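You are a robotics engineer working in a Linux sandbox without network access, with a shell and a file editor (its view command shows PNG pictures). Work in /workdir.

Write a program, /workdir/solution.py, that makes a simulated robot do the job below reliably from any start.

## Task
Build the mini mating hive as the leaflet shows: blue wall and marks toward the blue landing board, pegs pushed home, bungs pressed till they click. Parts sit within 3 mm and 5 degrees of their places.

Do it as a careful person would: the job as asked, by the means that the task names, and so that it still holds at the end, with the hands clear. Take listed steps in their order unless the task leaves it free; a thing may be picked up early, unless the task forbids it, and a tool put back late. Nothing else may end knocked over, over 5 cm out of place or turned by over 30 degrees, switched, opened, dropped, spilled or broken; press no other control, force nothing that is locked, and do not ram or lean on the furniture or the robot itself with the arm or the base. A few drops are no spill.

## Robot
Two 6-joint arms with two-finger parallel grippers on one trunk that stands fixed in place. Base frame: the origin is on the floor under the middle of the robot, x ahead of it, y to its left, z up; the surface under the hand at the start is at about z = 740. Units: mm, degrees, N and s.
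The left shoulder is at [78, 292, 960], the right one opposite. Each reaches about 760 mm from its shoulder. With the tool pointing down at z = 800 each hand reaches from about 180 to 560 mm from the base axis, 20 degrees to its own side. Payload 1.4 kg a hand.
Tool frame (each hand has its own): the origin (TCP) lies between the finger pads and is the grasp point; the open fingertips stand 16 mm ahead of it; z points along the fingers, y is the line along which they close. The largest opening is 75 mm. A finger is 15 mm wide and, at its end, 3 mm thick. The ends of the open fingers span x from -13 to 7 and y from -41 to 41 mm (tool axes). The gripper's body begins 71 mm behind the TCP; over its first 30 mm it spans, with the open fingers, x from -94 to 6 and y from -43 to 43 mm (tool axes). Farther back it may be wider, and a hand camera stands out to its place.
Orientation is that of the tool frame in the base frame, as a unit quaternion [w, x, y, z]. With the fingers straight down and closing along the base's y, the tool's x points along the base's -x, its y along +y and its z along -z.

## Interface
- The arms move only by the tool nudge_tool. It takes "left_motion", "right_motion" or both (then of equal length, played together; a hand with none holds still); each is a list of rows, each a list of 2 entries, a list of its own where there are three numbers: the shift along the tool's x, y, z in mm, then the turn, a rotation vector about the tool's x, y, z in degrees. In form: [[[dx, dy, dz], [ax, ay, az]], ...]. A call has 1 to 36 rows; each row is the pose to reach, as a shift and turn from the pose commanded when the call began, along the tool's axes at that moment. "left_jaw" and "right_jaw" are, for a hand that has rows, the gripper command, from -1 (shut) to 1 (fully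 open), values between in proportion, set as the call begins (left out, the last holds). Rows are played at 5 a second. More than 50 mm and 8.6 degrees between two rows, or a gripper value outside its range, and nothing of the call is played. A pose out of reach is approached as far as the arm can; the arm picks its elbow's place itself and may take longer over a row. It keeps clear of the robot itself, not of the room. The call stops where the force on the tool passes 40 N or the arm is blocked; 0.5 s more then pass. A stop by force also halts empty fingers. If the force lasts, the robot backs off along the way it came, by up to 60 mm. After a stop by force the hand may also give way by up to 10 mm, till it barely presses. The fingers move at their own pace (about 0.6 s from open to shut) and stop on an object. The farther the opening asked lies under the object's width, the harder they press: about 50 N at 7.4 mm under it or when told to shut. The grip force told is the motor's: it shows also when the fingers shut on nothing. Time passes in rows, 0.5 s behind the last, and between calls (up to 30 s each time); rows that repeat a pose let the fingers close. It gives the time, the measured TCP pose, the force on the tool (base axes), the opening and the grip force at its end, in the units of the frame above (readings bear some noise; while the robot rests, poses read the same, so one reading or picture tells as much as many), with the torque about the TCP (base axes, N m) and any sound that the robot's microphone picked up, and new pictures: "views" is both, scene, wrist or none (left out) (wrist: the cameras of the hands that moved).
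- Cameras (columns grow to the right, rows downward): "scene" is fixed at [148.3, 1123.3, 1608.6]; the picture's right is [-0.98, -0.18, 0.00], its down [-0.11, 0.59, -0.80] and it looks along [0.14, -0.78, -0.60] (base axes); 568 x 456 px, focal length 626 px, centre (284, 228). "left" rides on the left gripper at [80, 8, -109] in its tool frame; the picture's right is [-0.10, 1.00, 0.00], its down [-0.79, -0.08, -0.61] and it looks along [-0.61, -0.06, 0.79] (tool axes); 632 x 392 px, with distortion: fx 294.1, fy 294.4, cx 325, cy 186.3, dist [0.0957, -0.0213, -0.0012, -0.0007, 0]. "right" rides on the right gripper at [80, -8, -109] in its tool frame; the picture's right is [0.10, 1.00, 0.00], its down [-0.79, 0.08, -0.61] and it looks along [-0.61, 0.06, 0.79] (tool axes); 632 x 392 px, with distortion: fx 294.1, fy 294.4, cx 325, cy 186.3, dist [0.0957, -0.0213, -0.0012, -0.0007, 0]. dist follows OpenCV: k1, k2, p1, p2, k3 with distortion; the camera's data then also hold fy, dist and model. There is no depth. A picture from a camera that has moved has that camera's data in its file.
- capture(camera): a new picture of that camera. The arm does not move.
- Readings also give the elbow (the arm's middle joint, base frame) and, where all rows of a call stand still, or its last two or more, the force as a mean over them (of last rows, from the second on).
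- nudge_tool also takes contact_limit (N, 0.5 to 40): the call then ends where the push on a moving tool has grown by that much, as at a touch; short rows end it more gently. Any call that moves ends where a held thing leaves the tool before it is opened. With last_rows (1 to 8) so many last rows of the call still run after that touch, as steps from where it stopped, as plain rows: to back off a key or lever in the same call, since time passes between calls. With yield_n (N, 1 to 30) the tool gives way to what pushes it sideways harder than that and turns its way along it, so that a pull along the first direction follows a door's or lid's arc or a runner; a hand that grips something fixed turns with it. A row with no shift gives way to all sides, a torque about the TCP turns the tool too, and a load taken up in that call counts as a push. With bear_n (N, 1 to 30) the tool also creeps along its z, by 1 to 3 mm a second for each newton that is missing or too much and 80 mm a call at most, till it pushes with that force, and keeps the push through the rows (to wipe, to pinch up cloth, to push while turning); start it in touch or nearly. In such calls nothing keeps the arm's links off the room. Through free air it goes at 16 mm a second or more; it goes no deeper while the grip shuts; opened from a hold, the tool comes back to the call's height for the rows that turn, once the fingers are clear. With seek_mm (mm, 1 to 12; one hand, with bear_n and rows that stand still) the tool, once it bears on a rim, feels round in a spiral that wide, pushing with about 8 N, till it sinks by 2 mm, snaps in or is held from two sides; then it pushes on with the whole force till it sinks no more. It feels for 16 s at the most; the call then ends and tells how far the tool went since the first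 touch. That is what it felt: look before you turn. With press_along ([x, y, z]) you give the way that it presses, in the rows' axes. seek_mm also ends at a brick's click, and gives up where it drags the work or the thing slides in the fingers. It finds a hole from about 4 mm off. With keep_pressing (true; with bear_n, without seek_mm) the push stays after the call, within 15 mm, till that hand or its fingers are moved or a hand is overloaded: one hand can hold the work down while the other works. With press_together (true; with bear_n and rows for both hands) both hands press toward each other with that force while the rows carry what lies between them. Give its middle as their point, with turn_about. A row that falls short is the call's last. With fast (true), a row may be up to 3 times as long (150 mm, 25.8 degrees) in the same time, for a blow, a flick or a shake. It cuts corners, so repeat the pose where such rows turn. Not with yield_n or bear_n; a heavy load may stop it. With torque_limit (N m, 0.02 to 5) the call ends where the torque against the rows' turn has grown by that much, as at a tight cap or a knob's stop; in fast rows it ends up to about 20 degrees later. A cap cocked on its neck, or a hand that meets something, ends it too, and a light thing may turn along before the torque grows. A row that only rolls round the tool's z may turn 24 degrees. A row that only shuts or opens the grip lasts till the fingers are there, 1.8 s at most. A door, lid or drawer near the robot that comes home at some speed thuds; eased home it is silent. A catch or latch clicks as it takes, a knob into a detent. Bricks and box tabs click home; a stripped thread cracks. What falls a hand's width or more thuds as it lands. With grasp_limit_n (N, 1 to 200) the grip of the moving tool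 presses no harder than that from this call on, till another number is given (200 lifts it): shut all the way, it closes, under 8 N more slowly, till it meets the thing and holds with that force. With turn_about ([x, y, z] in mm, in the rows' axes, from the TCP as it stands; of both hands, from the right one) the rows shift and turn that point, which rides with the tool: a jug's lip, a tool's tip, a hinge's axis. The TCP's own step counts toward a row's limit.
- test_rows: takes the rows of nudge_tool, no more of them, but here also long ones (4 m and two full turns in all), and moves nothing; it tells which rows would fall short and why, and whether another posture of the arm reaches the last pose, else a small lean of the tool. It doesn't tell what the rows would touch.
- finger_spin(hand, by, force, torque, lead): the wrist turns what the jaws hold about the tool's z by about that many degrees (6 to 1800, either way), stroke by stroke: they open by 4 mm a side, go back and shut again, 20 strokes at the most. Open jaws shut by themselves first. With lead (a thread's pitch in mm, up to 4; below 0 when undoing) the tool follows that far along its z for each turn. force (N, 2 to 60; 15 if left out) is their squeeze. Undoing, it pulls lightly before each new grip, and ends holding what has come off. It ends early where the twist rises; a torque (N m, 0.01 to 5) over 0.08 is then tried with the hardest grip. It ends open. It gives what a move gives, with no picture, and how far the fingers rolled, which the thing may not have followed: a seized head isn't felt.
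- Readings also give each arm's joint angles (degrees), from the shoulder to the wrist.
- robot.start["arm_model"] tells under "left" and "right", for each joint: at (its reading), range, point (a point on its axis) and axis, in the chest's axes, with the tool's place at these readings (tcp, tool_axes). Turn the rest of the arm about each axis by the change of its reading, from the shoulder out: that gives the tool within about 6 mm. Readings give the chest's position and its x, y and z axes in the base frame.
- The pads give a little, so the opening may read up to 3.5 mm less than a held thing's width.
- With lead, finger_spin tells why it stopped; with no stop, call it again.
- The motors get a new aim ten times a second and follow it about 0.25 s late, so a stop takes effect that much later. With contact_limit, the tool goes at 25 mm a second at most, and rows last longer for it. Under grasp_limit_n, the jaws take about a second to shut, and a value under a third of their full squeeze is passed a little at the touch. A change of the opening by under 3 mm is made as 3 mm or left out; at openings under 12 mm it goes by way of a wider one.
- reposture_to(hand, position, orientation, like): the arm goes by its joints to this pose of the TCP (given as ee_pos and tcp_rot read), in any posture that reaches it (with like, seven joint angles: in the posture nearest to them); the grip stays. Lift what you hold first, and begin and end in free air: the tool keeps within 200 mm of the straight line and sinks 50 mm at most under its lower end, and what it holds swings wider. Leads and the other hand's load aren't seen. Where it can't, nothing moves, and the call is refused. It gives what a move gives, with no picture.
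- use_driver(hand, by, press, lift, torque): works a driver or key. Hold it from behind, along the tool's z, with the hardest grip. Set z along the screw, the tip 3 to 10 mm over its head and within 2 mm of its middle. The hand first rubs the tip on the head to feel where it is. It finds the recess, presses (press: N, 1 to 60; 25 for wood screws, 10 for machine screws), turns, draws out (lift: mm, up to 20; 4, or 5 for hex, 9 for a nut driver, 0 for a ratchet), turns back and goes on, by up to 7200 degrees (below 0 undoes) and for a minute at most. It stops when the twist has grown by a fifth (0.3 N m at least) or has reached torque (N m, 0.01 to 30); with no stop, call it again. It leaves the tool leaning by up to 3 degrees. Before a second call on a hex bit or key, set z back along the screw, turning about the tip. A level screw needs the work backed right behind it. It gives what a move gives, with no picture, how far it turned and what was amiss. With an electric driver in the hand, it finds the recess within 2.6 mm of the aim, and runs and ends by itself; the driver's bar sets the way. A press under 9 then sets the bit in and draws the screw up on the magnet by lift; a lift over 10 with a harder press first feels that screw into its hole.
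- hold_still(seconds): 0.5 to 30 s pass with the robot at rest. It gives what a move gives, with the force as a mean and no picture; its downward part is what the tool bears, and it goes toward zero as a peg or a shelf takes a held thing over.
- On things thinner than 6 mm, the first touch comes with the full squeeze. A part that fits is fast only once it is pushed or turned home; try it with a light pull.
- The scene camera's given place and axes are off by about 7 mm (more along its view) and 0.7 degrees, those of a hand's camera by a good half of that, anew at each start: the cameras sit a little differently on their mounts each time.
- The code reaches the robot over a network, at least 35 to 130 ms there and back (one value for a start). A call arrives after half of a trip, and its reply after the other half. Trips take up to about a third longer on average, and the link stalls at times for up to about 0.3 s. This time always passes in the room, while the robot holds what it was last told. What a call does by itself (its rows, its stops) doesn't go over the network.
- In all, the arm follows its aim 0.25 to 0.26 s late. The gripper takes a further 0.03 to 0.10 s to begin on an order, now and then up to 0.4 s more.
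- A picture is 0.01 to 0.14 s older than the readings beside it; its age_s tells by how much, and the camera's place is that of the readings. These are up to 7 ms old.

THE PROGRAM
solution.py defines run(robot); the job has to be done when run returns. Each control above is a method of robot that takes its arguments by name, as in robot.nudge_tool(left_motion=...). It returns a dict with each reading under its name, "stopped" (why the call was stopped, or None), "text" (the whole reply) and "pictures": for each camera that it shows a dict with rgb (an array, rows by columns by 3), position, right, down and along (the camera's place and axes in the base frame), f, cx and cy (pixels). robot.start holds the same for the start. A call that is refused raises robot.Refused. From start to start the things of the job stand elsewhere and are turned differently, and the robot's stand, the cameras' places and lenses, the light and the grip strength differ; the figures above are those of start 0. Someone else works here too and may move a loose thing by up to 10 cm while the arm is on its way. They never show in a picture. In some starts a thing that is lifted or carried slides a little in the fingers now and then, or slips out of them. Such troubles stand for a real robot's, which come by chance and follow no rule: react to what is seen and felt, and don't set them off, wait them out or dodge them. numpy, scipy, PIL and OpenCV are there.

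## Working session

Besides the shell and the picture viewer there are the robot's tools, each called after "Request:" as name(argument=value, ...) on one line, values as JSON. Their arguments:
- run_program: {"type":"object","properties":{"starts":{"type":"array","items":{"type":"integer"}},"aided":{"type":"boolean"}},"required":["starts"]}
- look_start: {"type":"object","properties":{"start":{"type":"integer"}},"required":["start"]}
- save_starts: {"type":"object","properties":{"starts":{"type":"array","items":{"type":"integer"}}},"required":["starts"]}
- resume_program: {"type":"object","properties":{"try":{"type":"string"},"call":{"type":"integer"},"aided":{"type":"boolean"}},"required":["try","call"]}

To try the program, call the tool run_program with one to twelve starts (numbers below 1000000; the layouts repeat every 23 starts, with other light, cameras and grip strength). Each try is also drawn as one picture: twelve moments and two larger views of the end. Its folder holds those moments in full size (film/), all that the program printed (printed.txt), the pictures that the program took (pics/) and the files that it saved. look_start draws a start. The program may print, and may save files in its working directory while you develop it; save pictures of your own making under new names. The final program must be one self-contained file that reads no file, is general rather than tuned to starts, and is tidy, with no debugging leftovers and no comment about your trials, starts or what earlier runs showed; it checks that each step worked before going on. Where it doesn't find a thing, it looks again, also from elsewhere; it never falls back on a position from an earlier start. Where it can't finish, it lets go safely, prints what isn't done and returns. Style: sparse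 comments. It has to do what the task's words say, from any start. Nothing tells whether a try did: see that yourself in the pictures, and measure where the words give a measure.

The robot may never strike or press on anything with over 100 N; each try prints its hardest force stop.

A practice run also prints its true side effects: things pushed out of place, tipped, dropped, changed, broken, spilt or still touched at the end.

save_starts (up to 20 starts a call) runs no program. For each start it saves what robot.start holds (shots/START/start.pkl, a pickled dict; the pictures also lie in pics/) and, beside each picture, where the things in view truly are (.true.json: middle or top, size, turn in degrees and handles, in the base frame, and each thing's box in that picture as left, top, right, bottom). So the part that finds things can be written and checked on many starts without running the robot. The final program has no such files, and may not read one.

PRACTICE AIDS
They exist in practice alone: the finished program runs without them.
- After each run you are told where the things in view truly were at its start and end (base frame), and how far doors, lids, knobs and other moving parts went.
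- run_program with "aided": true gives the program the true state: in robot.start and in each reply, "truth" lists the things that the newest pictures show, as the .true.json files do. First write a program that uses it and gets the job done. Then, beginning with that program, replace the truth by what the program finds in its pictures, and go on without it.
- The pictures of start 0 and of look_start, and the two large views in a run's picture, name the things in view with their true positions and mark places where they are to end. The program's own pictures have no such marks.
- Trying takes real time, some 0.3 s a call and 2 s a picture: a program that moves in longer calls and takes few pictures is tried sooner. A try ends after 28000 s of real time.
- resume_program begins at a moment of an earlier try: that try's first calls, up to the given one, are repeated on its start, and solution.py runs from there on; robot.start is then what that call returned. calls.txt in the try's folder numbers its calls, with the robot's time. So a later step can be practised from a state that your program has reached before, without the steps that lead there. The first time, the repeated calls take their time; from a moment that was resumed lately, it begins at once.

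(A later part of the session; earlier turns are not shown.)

```bash
cd /workdir && cat src/j_route.py src/k_fit.py
```

```text
# ---------------------------------------------------------------- choosing how a part gets to its seat

# pose: in the floor's frame; gates: distances from it at which the part can catch; slack: how far it may be off there, along and across the hive;
# hosts: the parts it fits into; shy, dip: how short and how tilted a snug part lands; way: the way out;
# drops: heights from which it slides home; hover: where it waits, if not on its way out; tilt: its dip across the hive while it is high up;
# bite: how far past a gate it counts as in
Seat = collections.namedtuple("Seat", "name pose gates slack hosts shy dip way drops hover tilt bite",
                              defaults=((), (1.5, 1.5), (), (0, 0), (0, 0), UP, (0,), (), 0, 2.5))
SIDES, ENDS = ("long wall",), ("blue wall", "green wall")
SEATS = [Seat("screen", pose([-24, 0, 10]), [5], (1, 1), shy=(2.5, 2.5), dip=(2.5, 3.5)),
         *[Seat("long wall", pose([0, y, 1]), [14], (1.5, .5), shy=(0, 1.5), dip=(0, 4)) for y in (60, -60)],
         Seat("blue wall", pose([-102.5, 0, 15], rz(-90)), [100, 50], (1.6, 1.3), SIDES),
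         Seat("green wall", pose([102.5, 0, 15], rz(90)), [100, 50], (1.6, 1.3), SIDES),
         Seat("partition", pose([54.5, 0, 15], rz(90)), [100, 50], (1.6, 1.3), SIDES),
         Seat("cup", pose([78.5, 0, 10], rz(90)), [128, 105, 5], (1.2, 1.1), hover=(0, 0, 150), tilt=-14),
         Seat("ladder", pose([78.5, 0, 14.2], rz(90)), [126, 95], (.9, 1.2), ("cup",)),
         *[Seat("frame", pose([x, 0, 38.5], rz(90)), [78, 13], (1.3, 1), SIDES) for x in NOTCHES],
         Seat("yellow slide", pose([-107.5, 0, 15], rz(-90)), [50], (.6, 2), ENDS[:1], drops=(0, 14, 28), hover=(-13, 0, 66)),
         Seat("white slide", pose([107.5, 0, 15], rz(90)), [50], (.6, 2), ENDS[1:], drops=(0, 14, 28), hover=(13, 0, 66)),
         Seat("cover", pose([0, 0, 115]), [23], (1, 1.5), ENDS, (1.8, 0), (-.6, 0)),
         Seat("lid", pose([0, 0, 118]), [20], (1, 1), ENDS, (1.8, 0), (-.6, 0)),
         *[Seat("peg", pose([105 * s, 0, 123], rz(90 + 90 * s)), [23.5], (1, 1.2), (end,), way=np.array([s, 0, 0])) for s, end in zip((-1, 1), ENDS)],
         *[Seat("bung", pose([x, y, 138]), [12], (1.1, 1.1), ("cover",), bite=.8) for x, y in COLLARS]]
SQUARE = (0, 0)
SKEWS = [SQUARE] + [(lean * s, turn * s) for lean, turn in ((8, 0), (14, 0), (0, 15), (20, 0), (26, 0), (0, 30), (32, 0)) for s in (1, -1)]
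Grasp = collections.namedtuple("Grasp", "pose width skew", defaults=(SQUARE,))
Move = collections.namedtuple("Move", "cost grasp kind details", defaults=(np.inf, None, None, None))
DETOUR = 6.


def cheapest(moves):
    return min([Move(), *moves], key=lambda move: move.cost)


def draw(costs, count, replace=False):
    """Indices of cheap entries, with some dearer ones among them."""
    if replace:
        chance = np.exp(costs.min() - costs)
        return rng.choice(len(costs), count, p=chance / chance.sum())
    return np.argsort(costs + rng.uniform(0, 2, len(costs)))[:min(count, np.isfinite(costs).sum())]


def way_out(shape, T, way, obstacles):
    """The shift that takes a part at this pose clear of its surroundings."""
    shifts = np.arange(20, 160, 5.)[:, None] * way + 15 * UP * (1 - way[2])
    return shifts[np.argmax(clearance(placed(np.array([pose(shift) @ T for shift in shifts]), shape.blocks), obstacles, 12) > 11)]


def hover_shift(shape, base, seat, obstacles):
    return base[:3, :3] @ seat.hover if seat.hover else way_out(shape, base @ seat.pose, base[:3, :3] @ seat.way, obstacles)


@functools.lru_cache(None)
def meeting_poses(hand):
    Ts = np.tile(np.eye(4), (6000, 1, 1))
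    Ts[:, :3, 3] = rng.uniform([270, -200, 880], [460, 200, 1010], (len(Ts), 3))
    Ts[:, :3, :3] = Rotation.from_euler("ZYZ", rng.uniform([-130, 80, -180], [130, 180, 180], (len(Ts), 3)), degrees=True).as_matrix()
    return Ts[strain(hand.angles_for(Ts)) < 1.5]


class Planner:
    """Weighs three moves for a held part: to its seat, to the other hand, or down on the table for a new grasp."""

    def __init__(self, site, part, seat, unfilled):
        self.site, self.part, self.shape, floor = site, part, part.shape, site.floor.T
        self.poses, self.widths, self.costs, _ = grasps_of(part.shape)
        for tried in site.tried[part]:
            unlike = ((inv(tried) @ part.shape.turns[:, None] @ self.poses - np.eye(4)) / [.5, .5, .5, 12]) ** 2
            self.costs = self.costs + 2.5 * np.exp(-unlike.sum((2, 3)).min(0))
        planned = [placed(floor @ s.pose, site.named(s.name)[0].shape.blocks) for s in unfilled]
        self.obstacles = site.obstacles(part)
        self.at_seat = joined([self.obstacles] + planned[:[s is seat for s in unfilled].index(True)])
        self.at_end = joined([self.obstacles] + planned)
        self.endings = list(itertools.product(seat.drops, part.shape.turns))
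        self.goals = np.array([floor @ pose(seat.way * drop) @ seat.pose @ turn for drop, turn in self.endings])
        home, tilt = floor @ seat.pose, floor[:3, :3] @ [-seat.tilt, 0, 0]
        self.out = way_between(home, pose(home[:3, 3] + hover_shift(part.shape, floor, seat, self.at_seat), rot(tilt) @ home[:3, :3]))
        self.seating = {hand: self.costs + self.seat_costs(hand, self.poses, self.widths)[0] for hand in site.hands}

    def seat_costs(self, hand, poses, widths, leeway=0):
        costs, endings = hold_costs(hand, self.goals, poses, widths, self.out, self.at_seat, [[drop / 14] for drop, _ in self.endings], leeway)
        slanting_press = (self.part.name in ("bung", "cup")) * (1 + poses[:, 2, 2])
        return costs + 6 * slanting_press, endings

    def pick_costs(self, hand, T, obstacles, skew=SQUARE, chosen=slice(None), leeway=0):
        Ts, poses = T @ self.shape.turns, self.poses[chosen]
        costs, turns = hold_costs(hand, Ts, poses @ skewing(skew), skewed_width(self.widths[chosen], skew),
                                  lifting(way_out(self.shape, T, UP, obstacles)[2]), obstacles, skew_costs(self.shape, skew)[chosen], leeway)
        if skew[1]:
            k = np.flatnonzero(np.isfinite(costs))
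            twisted = pose(4 * UP) @ Ts[turns[k]] @ poses[k] @ skewing(skew) @ inv(poses[k])
            costs[k[clearance(placed(twisted, self.shape.blocks), obstacles) < -1]] = np.inf
        return costs, turns

    def first_move(self, aside=False, leeway=0):
        """The hand and the move that begins with the best grasp on the lying part."""
        best = Move()
        for skew in SKEWS:
            if best.cost < norm(skew) / 5 + 5:
                break
            options = [(hand, *self.pick_costs(hand, self.part.T, self.obstacles, skew, leeway=leeway)) for hand in self.site.hands]
            for kind in ("seat", "tip")[aside:]:
                for hand, costs, turns in options:
                    total = costs + (self.seating[hand] if kind == "seat" else self.costs + 6 * DETOUR)
                    move = Move(total.min(), total.argmin(), kind)
                    if kind == "tip" and best.cost > (costs + self.costs).min() + DETOUR + 2:
                        move = cheapest([move, self.detour(hand, self.poses, self.widths, costs + self.costs, aside)])
                    if move.cost < best.cost:
                        k = move.grasp
                        best = move._replace(grasp=Grasp(self.shape.turns[turns[k]] @ self.poses[k], self.widths[k], skew), details=hand)
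        return best if best.kind or leeway else self.first_move(aside, 2)

    def next_move(self, hand, aside=False):
        """What a hand does best with the part as it now holds it."""
        poses, widths = inv(self.part.local)[None], np.array([hand.width])
        (cost,), (ending,) = self.seat_costs(hand, poses, widths, 1.5)
        direct = Move(np.inf if aside else cost, 0, "seat", self.endings[ending])
        best = direct if direct.cost < DETOUR + 2 else cheapest([direct, self.detour(hand, poses, widths, np.zeros(1), aside)])
        return best if best.cost < (4.4 if self.shape.radius < 30 else 5.5) * DETOUR else self.tipping(hand) or best

    def detour(self, hand, poses, widths, spent, aside):
        """Failing a promising move, the other hand takes the part anyhow."""
        taker = self.site.other(hand)
        best = cheapest([self.laying(hand, poses, widths, spent), Move() if aside else self.passing(hand, poses, widths, spent, self.seating[taker])])
        anyhow = self.roundabout(taker) + aside * 1.5 * DETOUR
        return best if best.cost < spent.min() + anyhow.min() + DETOUR else cheapest([best, self.passing(hand, poses, widths, spent, anyhow)])

    def roundabout(self, hand):
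        """For each grasp a guess at what it costs to seat the part by way of the other hand."""
        taker = self.site.other(hand)
        needed = self.poses[np.argsort(self.seating[taker])[:12], :3, 3]
        in_the_way = np.exp(-(cdist(self.poses[:, :3, 3], needed) / 35) ** 2).mean(1)
        return self.costs + min(self.seating[taker].min(), DETOUR + 2) + 1.5 * DETOUR + 5 * in_the_way + len(self.site.tried[self.part]) / 2

    def passing(self, giver, poses, widths, spent, onward):
        """spent and onward are the costs of the giver's grasps and of the taker's."""
        taker = self.site.other(giver)
        if not np.isfinite(spent.min() + onward.min()):
            return Move()
        i, j, k = np.unique([draw(spent / 2, 2500, True), draw(onward / 2, 2500, True), rng.integers(len(self.shape.turns), size=2500)], axis=1)
        between, room, least = inv(poses[i]) @ self.shape.turns[k] @ self.poses[j], np.full(len(i), 8.), 2 if giver.load else 3
        room[between[:, 2, 2] > .95 - .5 * (norm(between[:, :3, 3], axis=1) < 70)] = 0
        for width in np.unique(widths[i]):
            for giver_back, taker_back in ((0, 0), (0, 20), (20, 0), (0, HOVER), (HOVER, 0)):
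                alive = np.flatnonzero((room > least) & (widths[i] == width))
                room[alive] = np.minimum(room[alive], clearance(hand_boxes(between[alive] @ backed(taker_back), self.widths[j[alive]] + FINGER_PLAY),
                                                                hand_boxes(backed(giver_back), width + FINGER_PLAY), 20) - 5 * (giver_back + taker_back > 20))
        pair_costs = np.where(room > least, spent[i] + onward[j] + 8 / np.maximum(room, 1) - 1, np.inf)
        pairs, Ts = draw(pair_costs, 50), meeting_poses(giver)
        over_hive = np.maximum(1.5 - norm(Ts[:, :2, 3] - self.site.floor.T[:2, 3], axis=1) / 150, 0)
        costs = strain(giver.angles_for(Ts)) + strain(giver.angles_for(Ts @ backed(HOVER))) / 3 + (Ts[:, 2, 3] - 880) / 150 + over_hive
        costs = costs + pair_costs[pairs, None] + reach_costs(taker, (Ts[:, None] @ between[pairs]), self.widths[j[pairs]], lifting(0)).T
        for n, m in zip(*np.unravel_index(draw(costs.ravel() * 4, 60), costs.shape)):
            p, T = pairs[n], Ts[m]
            giving = arm_boxes(giver, giver.angles_for(np.array([T, T @ backed(HOVER)])), widths[i[p]] + FINGER_PLAY)
            taking = arm_boxes(taker, taker.angles_for(np.array([T @ between[p] @ backed(d) for d in (0, HOVER)])), self.widths[j[p]] + FINGER_PLAY)
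            load = placed((T @ inv(poses[i[p]]))[None], self.shape.blocks)
            links_only = [(boxes[0][0, -3:], boxes[1][0, -3:]) for boxes in (giving, taking)]
            if min(clearance(boxes, self.obstacles).min() for boxes in (giving, taking, load)) > 22 and min(
                    clearance(taking, links_only[0]).min(), clearance(giving, links_only[1]).min(), clearance(load, joined(links_only))[0]) > 12:
                return Move(costs[n, m] + DETOUR - 1, i[p], "pass", (T, Grasp(self.shape.turns[k[p]] @ self.poses[j[p]], self.widths[j[p]])))
        return Move()

    def free_spots(self):
        """Places on the table with room for the part, each with a cost."""
        radius, outline = self.shape.radius, self.site.outline.astype(np.float32)
        spots = np.array([pose([x, y, 0]) for x in range(220, 621, 20) for y in range(-600, 601, 20)
                          if cv2.pointPolygonTest(outline, (x, y), True) > min(radius, 80) + 15])
        free = clearance(placed(spots, extent(0, 0, 0, 0, 880, TABLE_Z + 2)[None]), [part[self.at_end[0][:, 2, 3] > TABLE_Z - 20] for part in self.at_end], 150)
        merit, chosen = np.minimum(free - radius, 75) - norm(abs(spots[:, :2, 3]) - [330, 150], axis=1) / 8, []
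        for k in np.argsort(-merit):
            if free[k] > min(radius, 20) + 12 and len(chosen) < 7 and all(norm(spots[k] - spots[c]) > 90 for c in chosen):
                chosen.append(k)
        return [(spots[k], (merit.max() - merit[k]) / 60) for k in chosen]

    def tipping(self, hand):
        """The part is set on the table as low as it can be held, and may tip over there."""
        moves, shape, local = [], self.shape, self.part.local
        for (spot, cost), yaw, pitch, roll in itertools.product(self.free_spots, range(-120, 121, 40), (0, 25, 50, 75), (-90, -45, 0, 45, 90)):
            T = pose(R=facing(yaw, pitch, roll)) @ local
            middle = apply(T, shape.weight_centre)
            height = middle[2] - apply(T, shape.vertices)[:, 2].min()
            T = spot @ pose((TABLE_Z + height) * UP - middle) @ T
            moves.append(Move(cost + height / 10, 0, "lay", T))
        tools, widths = np.reshape([move.details for move in moves], (-1, 4, 4)) @ inv(local), np.full(len(moves), hand.width)
        costs = reach_costs(hand, tools, widths, lifting(25))
        moves = [move._replace(cost=move.cost + cost) for move, cost in zip(moves, costs)]
        for move in sorted(moves, key=lambda move: move.cost)[:min(60, np.isfinite(costs).sum())]:
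            roomy = clearance(placed((pose(10 * UP) @ move.details)[None], shape.blocks), self.obstacles)[0] > 5
            if roomy and crowding(hand, (move.details @ inv(local))[None], widths[:1], lifting(25), self.obstacles)[0] < np.inf:
                return move
        return None

    def layings(self):
        """Poses on free parts of the table, and an estimate of the cost of going on from each."""
        shape = self.shape
        entries = [(spot @ pose(R=rz(yaw)) @ rest, 15 / tip + cost)
                   for spot, cost in self.free_spots for rest, tip in shape.rests if tip > 13 for yaw in np.arange(0, 360, 30) + rng.uniform(0, 30)]
        Ts, costs = np.reshape([T for T, _ in entries], (-1, 4, 4)), np.array([cost for _, cost in entries])
        roomy = clearance(placed(pose(10 * UP) @ Ts, shape.blocks), self.at_end) > 8
        Ts, costs, onward = Ts[roomy], costs[roomy], np.full(roomy.sum(), 3 * DETOUR)
        for hand, turn in itertools.product(self.site.hands, shape.turns[::max(len(shape.turns) // 2, 1)]):
            k = draw(self.seating[hand], 70)
            onward = np.minimum(onward, (reach_costs(hand, (Ts @ turn)[:, None] @ self.poses[k], self.widths[k], lifting(25)) + self.seating[hand][k]).min(1, initial=np.inf))
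        return Ts, costs, onward

    def laying(self, hand, poses, widths, spent):
        (Ts, costs, onward), chosen, moves = self.layings, draw(spent, 50), []
        if not len(chosen) or not len(Ts):
            return Move()
        table = reach_costs(hand, Ts[:, None] @ poses[chosen], widths[chosen], lifting(25)) + spent[chosen] + costs[:, None]
        n, k = np.unravel_index(draw(3 * (table + onward[:, None]).ravel(), 400), table.shape)
        here = table[n, k]
        k = chosen[k]
        here += crowding(hand, Ts[n] @ poses[k], widths[k], lifting(25), self.obstacles)
        order = draw(3 * (here + onward[n]), 400)
        for m in order[np.sort(np.unique(n[order], return_index=True)[1])][:10]:
            if here[m] + onward[n[m]] + DETOUR + .5 < cheapest(moves).cost:
                moves.append(Move(here[m] + self.cost_from(Ts[n[m]]) + DETOUR, k[m], "lay", Ts[n[m]]))
        return cheapest(moves)

    def cost_from(self, T):
        """The cost of going on with a part that lies at this pose: straight to its seat, or with any grasp and another detour."""
        best = 4.5 * DETOUR
        for direct, hand in itertools.product((True, False), self.site.hands):
            onward = self.seating[hand] if direct else self.roundabout(hand) + 1
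            some = draw(onward, 150 if direct else 400)
            if onward.min() < best:
                best = min(best, (self.pick_costs(hand, T, self.at_end, SQUARE, some)[0] + onward[some]).min(initial=np.inf))
        return best

# ---------------------------------------------------------------- fitting a held part

PRELOAD = 2.2


class Fitting:
    """Leads a held part to a seat on a base. A place is an offset from the seat in the base's axes; a dip lowers the +x and +y sides."""

    def __init__(self, site, hand, base, seat):
        self.site, self.hand, self.part, self.base, self.seat, self.eyes = site, hand, hand.load, base, seat, [hand]
        corners = self.part.shape.vertices
        heights = apply(seat.pose, corners)[:, 2]
        self.foot = corners[heights < heights.min() + 4.5]
        self.middle = (self.foot.min(0) + self.foot.max(0)) / 2

    def goal(self, place=np.zeros(3), dip=(0, 0)):
        pivot = pose(apply(self.seat.pose, self.middle))
        return self.base.T @ pose(place + self.site.host_offset(self.seat)) @ pivot @ pose(R=rot([-dip[1], dip[0], 0])) @ inv(pivot) @ self.seat.pose

    def tool(self, *where):
        return self.goal(*where) @ inv(self.part.local)

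    def places(self, points, T=None):
        return (apply(self.part.T if T is None else T, points) - apply(self.goal(), points)) @ self.base.T[:3, :3]

    def level(self):
        return self.places(self.foot)[:, 2].max()

    def contact(self):
        """The lowest point of the foot, in the tool's frame."""
        return apply(self.part.local, np.average(self.foot, 0, np.exp(-self.foot @ self.part.T[2, :3])))

    def report(self, word):  #dev
        say("   " + word, round(self.level(), 1), self.places(self.middle).round(1), rotvec(self.base.T[:3, :3].T @ self.part.T[:3, :3] @ self.seat.pose[:3, :3].T).round(1), "F", self.hand.reply[self.hand.name + "_wrist_force"], "floor", self.site.floor.T[:2, 3].round(1))  #dev

    def come_down(self, place, dip, points, beyond):
        """Lines the part up just above a place. Gives the postures in which the shoulder alone takes it there and beyond."""
        hand = self.hand
        place = place - self.places(self.foot, self.goal(dip=dip))[:, 2].min() * UP
        hand.glide(self.tool(place + STANDOFF * UP, dip), free=self.level() > max(self.seat.gates, default=0) + 9 and place[2] >= max(self.seat.gates, default=0))
        for _ in range(3):
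            self.site.check_load(hand, self.eyes)
            self.report("line")  #dev
            before = hand.link
            step = hand.aim(apply(self.part.local, points), apply(self.goal(place, dip), points), self.base.T[:3, :3].T,
                            np.r_[self.seat.slack, 1.5], hand.angles_for(self.tool(place, dip)), beyond)
            if abs(hand.link - before).max() < .15:
                break
        return hand.link + np.outer([.3, .65, 1, 1], step)

    def land(self, place, dip, points):
        self.hand.drive(self.come_down(place, dip, points, 5))
        for _ in range(3):
            self.report("land")  #dev
            if self.places(self.foot)[:, 2].min() < place[2] + .6:
                break
            self.hand.bear(self.contact(), -PRELOAD * UP)

    def sweep(self, way, end, caught=-np.inf):
        """Slides the landed part along a way until it is at the end, is held up or has dropped in."""
        pull, direction = .6, self.base.T[:3, :3] @ way
        for _ in range(8):
            before = self.places(self.middle) @ way
            if before > end or self.level() < caught or pull > 2.2:
                break
            self.hand.bear(self.contact(), pull * direction - PRELOAD * UP, 3 * direction)
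            self.report(f"sweep {way[:2]} {pull:.1f}")  #dev
            pull += .5 * (self.places(self.middle) @ way < before + 1.2)

    def choose_sweeps(self, hover):
        """The dip that the arm can hold, and the ways to sweep along and across the hive: the wrist should lift the part rather than dig it in."""
        hand, seat, mouth = self.hand, self.seat, max(self.seat.gates, default=0) * UP
        q = hand.angles_for(self.tool(mouth))
        easy = [hand.rises(q, apply(self.part.local, self.middle), way) for way in self.base.T[:3, :2].T] if np.isfinite(q).all() else 1
        options = np.array(list(itertools.product((1, -1), repeat=2)))
        for dip in np.outer([1, .5, 0], seat.dip):
            tools = np.array([[self.tool(place, signs * dip) for place in (mouth, mouth + 15 * UP, hover)] for signs in options])
            costs = strain(hand.angles_for(tools)).max(1) + (options != easy) @ np.where(seat.shy, .4, .001)
            if costs.min() < np.inf:
                break
        best = options[costs.argmin()]
        return dip, (best, -best if costs[(options == -best).all(1)][0] < np.inf else best)

    def enter(self, gate, dip, choices):
        """Passes a gate: straight, by landing short of the opening and sliding across it, or by trying places round it."""
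        hand, seat = self.hand, self.seat
        points, tilt = self.foot if gate == seat.gates[0] else self.part.shape.vertices, np.array([0, seat.tilt * (gate > 50)])
        spread = np.ptp(self.places(self.foot, self.goal(dip=tilt))[:, 2]) / 2
        deep, spiral = max(gate - 7, -2) - spread, (.6 * n ** .5 * np.array([np.cos(2.4 * n), np.sin(2.4 * n)]) * seat.slack for n in itertools.count())

        def inside():
            return self.level() < gate - seat.bite

        for attempt in range(6):
            shy = np.array(seat.shy) if any(seat.shy) else 2.5 * (np.argsort(np.argsort(seat.slack)) == attempt % 3 - 1)
            signs = choices[attempt // 3]
            if shy.any():
                self.land(np.r_[-signs * shy, gate], signs * dip + tilt, points)
                for axis in np.flatnonzero(shy):
                    self.sweep(signs[axis] * np.eye(3)[axis], 2, gate - 3)
                for push in (1.5, -1.5, -3):
                    hand.glide(self.tool(np.r_[push * signs * (shy > 0), deep], tilt), free=False)
                    self.report(f"pushed {push}")  #dev
                    if inside():
                        break
            else:
                arc = self.come_down(gate * UP, tilt, points, 1.5)
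                hand.drive(np.vstack([arc, hand.line(arc[-1], self.tool(deep * UP, tilt))]))
            self.report(f"ENTER {self.part.name} {gate} try {attempt} {'ok' if inside() else 'no'}")  #dev
            for offset in itertools.islice(spiral, 4):
                if not inside():
                    rise = hand.line(hand.link, self.tool(np.r_[offset, gate + spread + 3], tilt))
                    hand.drive(np.vstack([rise, hand.line(rise[-1], self.tool(np.r_[offset, deep], tilt))]))
                    self.report(f"PECK {self.part.name} {offset.round(1)} {'ok' if inside() else 'no'}")  #dev
            if inside():
                return
            hand.glide(pose(3 * UP) @ hand.T, free=False)
        raise Trouble(f"the {self.part.name} does not go in")

    def follow_wall(self):
        """Sets a slide's lower edge against its wall, which then leads it into the guides."""
        hand, (gate,), outward = self.hand, self.seat.gates, unit(np.multiply(self.seat.hover, [1, 1, 0]))
        for _ in range(4):
            for _ in range(3):
                hand.glide(self.tool((gate + 8) * UP - 2.5 * outward, 1.5 * outward[:2]), free=False)
                self.site.check_load(hand, self.eyes)
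                self.report("wall")  #dev
                place = self.places(self.middle)
                if place @ outward < .3 and abs(place[1]) < 2:
                    break
            hand.glide(self.tool((gate - 12) * UP - 2 * outward, 1.5 * outward[:2]), free=False)
            self.site.check_load(hand, self.eyes)
            inside = self.level() < gate - 4 and self.places(self.middle) @ outward < 3
            self.report(f"ENTER {self.part.name} {'ok' if inside else 'no'}")  #dev
            if inside:
                return
            hand.glide(pose((gate + 8 - self.level()) * UP) @ hand.T, free=False)
        raise Trouble(f"the {self.part.name} does not go in")

    def lower(self, stop):
        hand, point = self.hand, apply(self.part.local, self.middle)
        for depth in (1.5, 5)[:1 + bool(self.seat.gates)]:
            if self.level() > stop + 1:
                hand.glide(self.tool((stop - depth) * UP), free=False)
                self.report("lowered")  #dev
        if self.seat.name == "bung":
            hand.click_home(point)
            if not hand.clicked and self.level() > 8:
                raise Trouble("the bung is stuck")
            return
        for force in (4, 8):
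            if self.seat.gates and self.level() > stop + 1.5:
                hand.bear(point, -force * UP)
                self.report(f"pressed {force}")  #dev
        if self.seat.gates and self.level() > stop + 3.5:
            raise Trouble(f"the {self.part.name} is stuck")

    def slide_in(self):
        """Lands a peg's tip just before its hole and slides it in as far as it goes easily."""
        inward, (gate,) = -self.seat.way, self.seat.gates
        try:
            for _ in range(4):
                self.land(-(gate + 2) * inward, 2 * inward, self.foot)
                self.sweep(inward, 4 - gate)
                for short in (11, 4):
                    if self.places(self.middle) @ inward > 2 - gate:
                        self.hand.glide(self.tool(-short * inward - UP), free=False)
                        self.report("slid")  #dev
                self.report(f"ENTER peg {'ok' if self.places(self.middle) @ inward > 9 - gate else 'no'}")  #dev
                if self.places(self.middle) @ inward > 9 - gate:
                    return
                self.hand.glide(self.tool(-(gate + 3) * inward + .5 * UP), free=False)
        except Trouble:
            self.hand.glide(self.tool(-(gate + 3) * inward + .5 * UP), free=False)
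            raise
        raise Trouble("the peg does not go in")

    def run(self, stop=0.):
        site, hand, part, base, seat = self.site, self.hand, self.part, self.base, self.seat
        shift = hover_shift(part.shape, base.T, seat, site.obstacles(part)) @ base.T[:3, :3]
        dip, sweeps = self.choose_sweeps(shift)
        hover = self.goal(shift, sweeps[0] * dip + [0, seat.tilt])
        site.travel(hand, hover @ inv(part.local))
        say("   q", hand.name, hand.link.round())  #dev
        part.shake(2)
        if seat.gates:
            base.shake(2)
            first, halfway, last = (self.goal(height * seat.way, (0, seat.tilt * height / seat.gates[0])) for height in (seat.gates[0] + 3, seat.gates[0] / 2, stop))
            self.eyes = site.post_watcher(hand, part, np.array([first, hover, halfway, last]))
        site.check_load(hand, self.eyes)
        if not seat.way[2]:
            self.slide_in()
        elif "slide" in seat.name:
            self.follow_wall()
        else:
            for gate in seat.gates:
                self.enter(gate, dip, sweeps)
        if seat.way[2]:
            self.lower(stop)
        left_at = self.goal() if seat.way[2] else part.T
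        hand.carry(None)
        part.reset(left_at, [1.2, 1.2, 1 + stop / 4, 1, 1, 1.5], base if seat.gates else None)
        site.release(hand, hand.width)
        base.shake(bool(seat.gates))
        if not site.confirm(part, self.eyes, LIKELY if seat.gates else DOUBTFUL) > 0:
            raise Mislaid(part)
```

```bash
cd /workdir && cat src/l_job.py src/m_main.py src/t14.py
```

```text
# ---------------------------------------------------------------- the job

class Builder(Site):
    def __init__(self, robot):
        super().__init__(robot)
        self.unfilled, self.seated, self.tried = list(SEATS), {}, collections.defaultdict(list)

    def holder(self, part):
        return next((hand for hand in self.hands if hand.load is part), None)

    def confirm(self, part, eyes, doubt=DOUBTFUL):
        share = self.look(eyes, *[base for base in self.bases if base is part.parent], part, doubt=doubt)[part]
        if share < part.least:
            raise Mislaid(part)
        return share

    def roomy_opening(self, hand, T, width):
        """How wide the fingers can open round something, at a pose and on the way from it."""
        other, Ts = self.other(hand), np.array([T @ backed(distance) for distance in (0, 15, 30, HOVER)] * 2)
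        obstacles = joined([self.obstacles(), other.boxes(other.q)])
        for play in (22, 17, 13):
            if clearance(hand_boxes(Ts, np.repeat([width + play, width + 1.7 * play], 4)), obstacles).min() > .3:
                return min(width + play, 75)
        return width + FINGER_PLAY

    def reach(self, hand, aim, opening, part, eyes):
        """Brings the fingers to a part; aim gives the tool's pose as the part is now thought to lie."""
        def miss(distance):
            return untwist(inv(aim() @ backed(distance)) @ hand.T)

        self.travel(hand, aim() @ backed(HOVER), opening, hand.angles_for(np.array([aim(), pose(60 * UP) @ aim()])))
        (self.floor if part.parent is self.floor else part).shake(1)
        self.confirm(part, eyes)
        self.tried[part].append(inv(part.T) @ aim())
        for attempt in range(3):
            hand.glide(aim() @ backed(31), free=not attempt)
            part.shake(.3 + attempt)
            self.confirm(part, eyes)
            for _ in range(2):
                if norm(miss(31)[:2]) > 2.2:
                    hand.glide(aim() @ backed(31))
            for _ in range(3):
                hand.glide(aim())
                off = miss(0)
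                say("   at grasp", off.round(1), opening)  #dev
                if norm(off[:3]) < 1.7 and norm(off[3:]) < 1.5 or off[2] < -5:
                    break
            if norm(off[:3]) < 3.5:
                return
        hand.glide(aim() @ backed(HOVER), free=False)
        raise Mislaid(part)

    def grasp(self, hand, part, grasp):
        """Closes a hand on a part that lies somewhere or is held by the other hand. Tells whether it has the expected width."""
        def aim():
            return part.T @ grasp.pose @ skewing(grasp.skew)

        giver = self.holder(part)
        light = part in self.small_parts and not giver and np.ptp(apply(part.T, part.shape.vertices)[:, 2]) < 60
        self.reach(hand, aim, self.roomy_opening(hand, aim(), skewed_width(grasp.width, grasp.skew)), part, [hand, giver] if giver else [hand])
        hand.set_jaw(0, grasp_limit_n=7 if any(grasp.skew) and not light else 200)
        say("   width", hand.opening, grasp.width, hand.reply[hand.name + "_gripper_force"])  #dev
        expected = -4.5 < hand.opening - grasp.width < 3.5 + norm(grasp.skew) / 3
        if hand.empty or not (expected or light):
            self.release(hand, max(grasp.width, hand.opening))
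            raise Mislaid(part)
        if giver:
            giver.carry(None)
        hand.carry(part, grasp.width if expected else hand.opening + 1)
        in_tool = untwist(inv(aim()) @ hand.T) * [1, 0, 1, 0, 1, 0]
        part.reset(hand.T @ inv(grasp.pose @ twist(in_tool)), [.8, .3, .8, .8, 1.2, .6], hand, hand.T)
        if giver:
            self.release(giver, giver.width)
        return expected

    def release(self, hand, width):
        hand.relax()
        hand.set_jaw(self.roomy_opening(hand, hand.T, width), grasp_limit_n=200)
        hand.glide(hand.T @ backed(HOVER))

    def lift(self, hand, swing=np.zeros(3)):
        """Takes a held part up till it is clear, and toward the shoulder where the arm is too short for that."""
        part = hand.load
        out = swing + way_out(part.shape, pose(swing) @ part.T, UP, self.obstacles(part))
        inward = unit((hand.origin - hand.T)[:3, 3] * [1, 1, 0])
        for T in [pose(out + retreat * inward) @ hand.T for retreat in (0, 8, 16, 25, 40, 60)]:
            if hand.angles_for(T)[2] > Q_MIN[2] + 2:
                return hand.glide(T, free=False)

    def pick(self, hand, part, grasp):
        """A part that swings square in the fingers is lifted so that its foot rises straight out of its rack."""
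        rack, heights = part.parent, apply(part.T, part.shape.vertices)[:, 2]
        expected = self.grasp(hand, part, grasp)
        before, after = (apply(hand.T @ inv(grasp.pose @ skewing(skew)), part.shape.vertices) for skew in (grasp.skew, SQUARE))
        drift = (before - after)[heights < heights.min() + 3, :2].mean(0) * bool(rack or part in self.small_parts)
        self.lift(hand, np.r_[drift, before[:, 2].min() - after[:, 2].min()])
        if any(grasp.skew):
            hand.set_jaw(0, grasp_limit_n=200)
            say("   width", hand.opening)  #dev
        if rack:
            rack.shake(1.5)
        part.loosen(SLIP * 2 + np.r_[0, 0, 0, abs(grasp.skew[0]) / 8, norm(grasp.skew) / 6, abs(grasp.skew[1]) / 8], hand.T)
        if not expected:
            self.review_load(hand)
        self.check_load(hand, [hand])

    def check_load(self, hand, eyes):
        """Looks how the part sits in the fingers, and whether the hive is still in its place."""
        part = hand.load
        part.shake(.5)
        shares = self.look(eyes, self.floor, part)
        say("   in hand", untwist(part.local).round(1))  #dev
        if hand.empty:
            raise Mislaid(part)
        if shares[self.floor] < self.floor.least - .1:
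            raise Mislaid(self.floor)
        if shares[part] < part.least:
            self.review_load(hand)

    def review_load(self, hand):
        """Looks from the side for a part that has shifted in the fingers."""
        part, last = hand.load, hand.load.T
        views = self.photograph(hand) + self.look_round(part, 0, 0)
        slips = [hand.T @ pose([0, 0, z], ry(a)) @ part.local for a in range(-40, 41, 8) for z in (0, 7)]
        before = self.world.snapshot()
        found = self.search(part, views, around=apply(last, part.shape.centre), likely=slips)
        if found and clearance(placed(part.T[None], part.shape.blocks), hand_boxes(hand.T, hand.opening))[0] < 3:
            part.attach(hand)
            part.least = FAINT if max(difference(part.shape, last, part.T)) < 3 else LIKELY
            say("  slipped by", np.round(difference(part.shape, last, part.T), 1))  #dev
        else:
            self.world.restore(before)
            part.shake(3)
        self.certainty[part] = 1

    def post_watcher(self, hand, part, poses):
        """Takes the other hand to where it sees the part at the first of these poses and is clear of all of them."""
        other, tools = self.other(hand), poses @ inv(part.local)
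        q = hand.angles_for(np.concatenate([tools, tools @ backed(HOVER)]))
        boxes = hand.boxes(np.vstack([q[np.isfinite(q).all(1)], hand.q]))
        hive = [self.floor] + [body for body in self.seated if body.name in SIDES + ENDS + ("lid",)]
        scenery = [(part.shape, poses[0])] + [(body.shape, body.T) for body in hive] + [(hand.shape, tools[0])] + self.scenery(part, *hive)
        _, T = self.lookout([other], scenery, [(tools[0] @ hand.mount())[:3, 3]], [(boxes[0].reshape(-1, 4, 4), boxes[1].reshape(-1, 3))], backdrop=len(hive))
        if T is None:
            self.park(other)
            return [hand]
        self.travel(other, T)
        return [other, hand]

    def seat_frame(self, seat):
        return self.floor.T @ pose(self.host_offset(seat)) @ seat.pose

    def best_hand(self, part, seat, poses, width):
        """The hand, and which of these tool poses at a seat it takes most easily."""
        costs = np.array([hold_costs(hand, self.seat_frame(seat)[None], poses, np.full(len(poses), width), lifting(0), self.obstacles(part))[0] + 3 * poses[:, 2, 2]
                          for hand in self.hands])
        if not np.isfinite(costs.min()):
            raise Trouble(f"the {part.name} cannot be reached")
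        return self.hands[costs.min(1).argmin()], poses[costs.min(0).argmin()]

    def pinch_home(self, peg, seat):
        """Pushes a peg home by squeezing its head toward the tongue that it goes through."""
        width = 5 - apply(inv(self.seat_frame(seat)) @ peg.T, peg.shape.vertices)[:, 0].min()
        poses = np.array([pose([5 - width / 2, 0, 7.3 + 6 * abs(np.sin(tilt * RAD))], rz(turn) @ ry(tilt) @ DOWN) @ backed(16)
                          for turn in (90, -90) for tilt in range(-45, 46, 15)])
        hand, chosen = self.best_hand(peg, seat, poses, width)
        self.reach(hand, lambda: self.seat_frame(seat) @ chosen, width + 13, peg, [hand])
        hand.set_jaw(0, grasp_limit_n=200)
        hand.set_jaw(0)
        span = hand.opening
        say("   pinched", round(width, 1), span)  #dev
        peg.reset(self.seat_frame(seat) @ pose([min(20 - span, 0), 0, 0]), [1, 1, 1, 1, 1, 1.5], self.floor)
        self.release(hand, span)
        self.confirm(peg, [hand])
        if not 17.5 < span < 21.3:
            raise Trouble("the peg is not home")

    def press_home(self, bung, seat):
        """Presses on a bung with shut fingers."""
        top = apply(inv(self.seat_frame(seat)) @ bung.T, bung.shape.vertices)[:, 2].max()
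        poses = np.array([pose((top + 1) * UP, rz(turn) @ ry(tilt) @ DOWN) @ backed(16) for turn in range(0, 360, 30) for tilt in (-15, 0, 15)])
        hand, chosen = self.best_hand(bung, seat, poses, 0)
        self.reach(hand, lambda: self.seat_frame(seat) @ chosen, 0, bung, [hand])
        hand.click_home([0, 0, 16])
        hand.relax()
        hand.glide(hand.T @ backed(HOVER))
        bung.shake(2)
        self.confirm(bung, [hand])

    def host_offset(self, seat):
        """How far the parts that a seat fits into stand off their own places, at its mouth."""
        mouth = seat.pose[:3, 3] + max(seat.gates, default=0) * seat.way
        shifts = [apply(part.local @ inv(home), mouth) - mouth for part, home in self.seated.items() if part.name in seat.hosts]
        return np.mean(shifts, 0) * [1, 1, 0] if shifts else np.zeros(3)

    def is_at(self, part, seat, allowance=0.):
        """Whether a part is at its seat; with an allowance, whether it has got that close on its way in."""
        off = difference(part.shape, seat.pose, inv(self.floor.T) @ part.T, seat.way, allowance)
        if off[0] < 30: say(" deviation", np.round(off, 1), untwist(inv(self.floor.T @ seat.pose) @ part.T).round(1), allowance)  #dev
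        return np.less(off, (4.5, 14) if allowance else (2.5, 4)).all()

    def secure(self, part, seat):
        """Tells whether a part is home. A peg or a bung that is part way in is pushed home first."""
        if part.name == "peg" and self.is_at(part, seat, 17):
            self.pinch_home(part, seat)
            return True
        if part.name == "bung":
            if not self.clicked() and self.is_at(part, seat, 9):
                self.press_home(part, seat)
                if not self.clicked():
                    raise Trouble("the bung does not click")
            return self.clicked() and self.is_at(part, seat, 3)
        return self.is_at(part, seat)

    def clicked(self):
        return any(hand.clicked for hand in self.hands)

    def advance(self, part, seat, aside=False):
        """Takes a part one stage toward its seat, or out of the way."""
        planner, hand = Planner(self, part, seat, self.unfilled), self.holder(part)
        if not hand:
            move = planner.first_move(aside)
            if not move.kind:
                self.certainty[part] = 0
                raise Trouble(f"the {part.name} cannot be grasped")
            hand = move.details
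            say(" pick", part.name, hand.name, move.kind, round(move.cost, 1), "lean", "%d,%d" % move.grasp.skew, "w", move.grasp.width, untwist(move.grasp.pose).round())  #dev
            self.pick(hand, part, move.grasp)
        move = planner.next_move(hand, aside)
        say(" move", part.name, hand.name, move.kind, round(move.cost, 1))  #dev
        if move.kind == "seat":
            drop, turn = move.details
            Fitting(self, hand, self.floor, seat._replace(pose=seat.pose @ turn)).run(drop)
        elif move.kind == "lay":
            Fitting(self, hand, self.room, Seat("table", move.details)).run()
        elif move.kind == "pass":
            self.travel(hand, move.details[0])
            self.grasp(self.other(hand), part, move.details[1])
        else:
            raise Trouble(f"there is no place for the {part.name}")

    def fallen(self, part):
        """The pose straight below at which a part meets something."""
        falls = np.array([pose(-height * UP) @ part.T for height in range(0, 400, 3)])
        return falls[np.argmax(clearance(placed(falls, part.shape.blocks), self.obstacles(part)) < 0)]

    def recover(self, trouble):
        """Lifts what is still held clear, and looks for what has gone astray."""
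        say(" TROUBLE", repr(trouble))  #dev
        lost = [trouble.part] if isinstance(trouble, Mislaid) else []
        for hand, part in [(hand, hand.load) for hand in self.hands if hand.load]:
            hand.set_jaw(0, grasp_limit_n=200)
            if hand.empty:
                hand.carry(None)
                part.reset(self.fallen(part), LOOSE)
                self.certainty[part], lost = 0, [body for body in lost if body is not part]
                say(" DROPPED", part.name)  #dev
            else:
                self.lift(hand)
        for body in lost:
            if self.holder(body):
                self.review_load(self.holder(body))
            else:
                self.certainty[body] = 0

    def refresh(self, body):
        if self.certainty[body] < (.78 if body in self.small_parts else .68) and not self.holder(body):
            self.certainty[body] = 0
            self.find(body)
            if self.certainty[body] < .6:
                self.find(body)
            self.certainty[body] = 1

    def persist(self, part, done, stage):
        """Repeats a stage with a part until it is done, getting over what goes wrong on the way."""
        trouble = reason = None
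        for _ in range(12):
            try:
                if trouble:
                    self.recover(trouble)
                trouble = None
                self.refresh(self.floor)
                self.refresh(part)
                if not self.holder(part) and done():
                    return
                stage()
            except Trouble as new:
                trouble = reason = new
        raise Trouble(f"{reason or 'it does not stay in its place'}")

    def lies_on_something(self, part):
        """Whether a part touches the floor or a part that is needed before it."""
        order = [seat.name for seat in SEATS]
        others = [placed(body.T, body.shape.blocks) for body in self.named(*order[:order.index(part.name)]) + [self.floor] if body.known]
        return clearance(placed(part.T[None], part.shape.blocks), joined(others))[0] < 4

    def gets_hemmed_in(self, part, seat):
        planner = Planner(self, part, seat, self.unfilled)
        now, later = (min(planner.pick_costs(hand, part.T, obstacles)[0].min() for hand in self.hands) for obstacles in (planner.obstacles, planner.at_seat))
        beside = clearance(placed(part.T[None], part.shape.blocks), placed(self.floor.T, self.floor.shape.blocks), 99)[0] < 90
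        return later > min(now + 3, 8 if beside else np.inf)

    def clear_site(self):
        """Moves small parts that lie on the hive's floor or on other parts, or that the walls would put out of reach."""
        for part in self.small_parts[::-1]:
            seat, lay = next(s for s in SEATS if s.name == part.name), part.T
            if self.lies_on_something(part) or self.gets_hemmed_in(part, seat) and Planner(self, part, seat, self.unfilled).first_move(True).kind:
                say("aside", part.name)  #dev
                try:
                    self.persist(part, lambda: gap(lay, part.T)[0] > 25 and not self.lies_on_something(part), lambda: self.advance(part, seat, True))
                except Trouble:
                    if self.holder(part):
                        raise

    def fill(self, seat):
        """Of like parts it takes the nearest one."""
        part = min((part for part in self.named(seat.name) if part not in self.seated), key=lambda part: norm(part.T[:2, 3]))
        self.tried.clear()
        for hand in self.hands:
            hand.clicked = False
        self.persist(part, lambda: self.secure(part, seat), lambda: self.advance(part, seat))
        part.attach(self.floor)
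        self.seated[part] = nearest_turn(part.shape, seat.pose, part.local)
        self.unfilled.pop(0)

    def stand_clear(self):
        """Lays down what is still held and takes the hands away."""
        for hand in self.hands:
            part = hand.load
            if part:
                with contextlib.suppress(Trouble):
                    seat = next(s for s in self.unfilled if s.name == part.name)
                    self.persist(part, lambda: True, lambda: self.advance(part, seat, True))
        for hand in [hand for hand in self.hands if hand.load]:
            with contextlib.suppress(Trouble):
                hand.glide(self.fallen(hand.load) @ inv(hand.load.local), free=False)
            with contextlib.suppress(Trouble):
                hand.carry(None)
                self.release(hand, hand.width)
        for hand in self.hands * 2:
            with contextlib.suppress(Trouble):
                self.park(hand)


def run(robot):
    builder = Builder(robot)
    try:
        builder.survey()
        builder.clear_site()
        while builder.unfilled:
            builder.fill(builder.unfilled[0])
    except (Trouble, robot.Refused) as reason:
        print(f"Stopped: {reason}. Not fitted: {', '.join(seat.name for seat in builder.unfilled)}.")
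    else:
        print("The hive is built.")
    finally:
        builder.stand_clear()

SKIP, CAP = (), 2000
class Cap(Exception): pass
def dev_build(B, failed):
    if len(B.unfilled) == len(SEATS):
        try: B.clear_site()
        except Trouble as e: say("FAIL clear", e); B.stand_clear()
        checkpoint(B)
    while B.unfilled:
        seat = B.unfilled[0]
        if seat.name in SKIP:
            B.unfilled.pop(0); continue
        try:
            B.fill(seat); say("DONE", seat.name); checkpoint(B)
        except Trouble as e:
            say("FAIL", seat.name, e); failed.append(seat.name)
            if "wall" in seat.name or len(failed) > 2: return
            B.stand_clear()
            if any(h.load for h in B.hands): return
            B.unfilled.pop(0)
    B.stand_clear()
def run(robot):
    B = Builder(Logged(robot)); failed = []
    recover, count = B.recover, collections.Counter()
    def limited(trouble):
        count[len(B.unfilled)] += 1
        if count[len(B.unfilled)] > 5:
            say(" TROUBLE", repr(trouble)); count[len(B.unfilled)] = 0; raise GiveUp
        recover(trouble)
    class GiveUp(Exception): pass
    persist = B.persist
    def persist2(*a):
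        try: persist(*a)
        except GiveUp: raise Trouble("gave up")
    B.recover, B.persist = limited, persist2
    try:
        if robot.start["t"] > 5: resume(B)
        else: B.survey(); checkpoint(B)
        dev_build(B, failed)
    except Exception as e:
        say(traceback.format_exc()); print(repr(e))
    print("seated", len(B.seated), "failed", failed, "cpu", round(time.process_time()))
```

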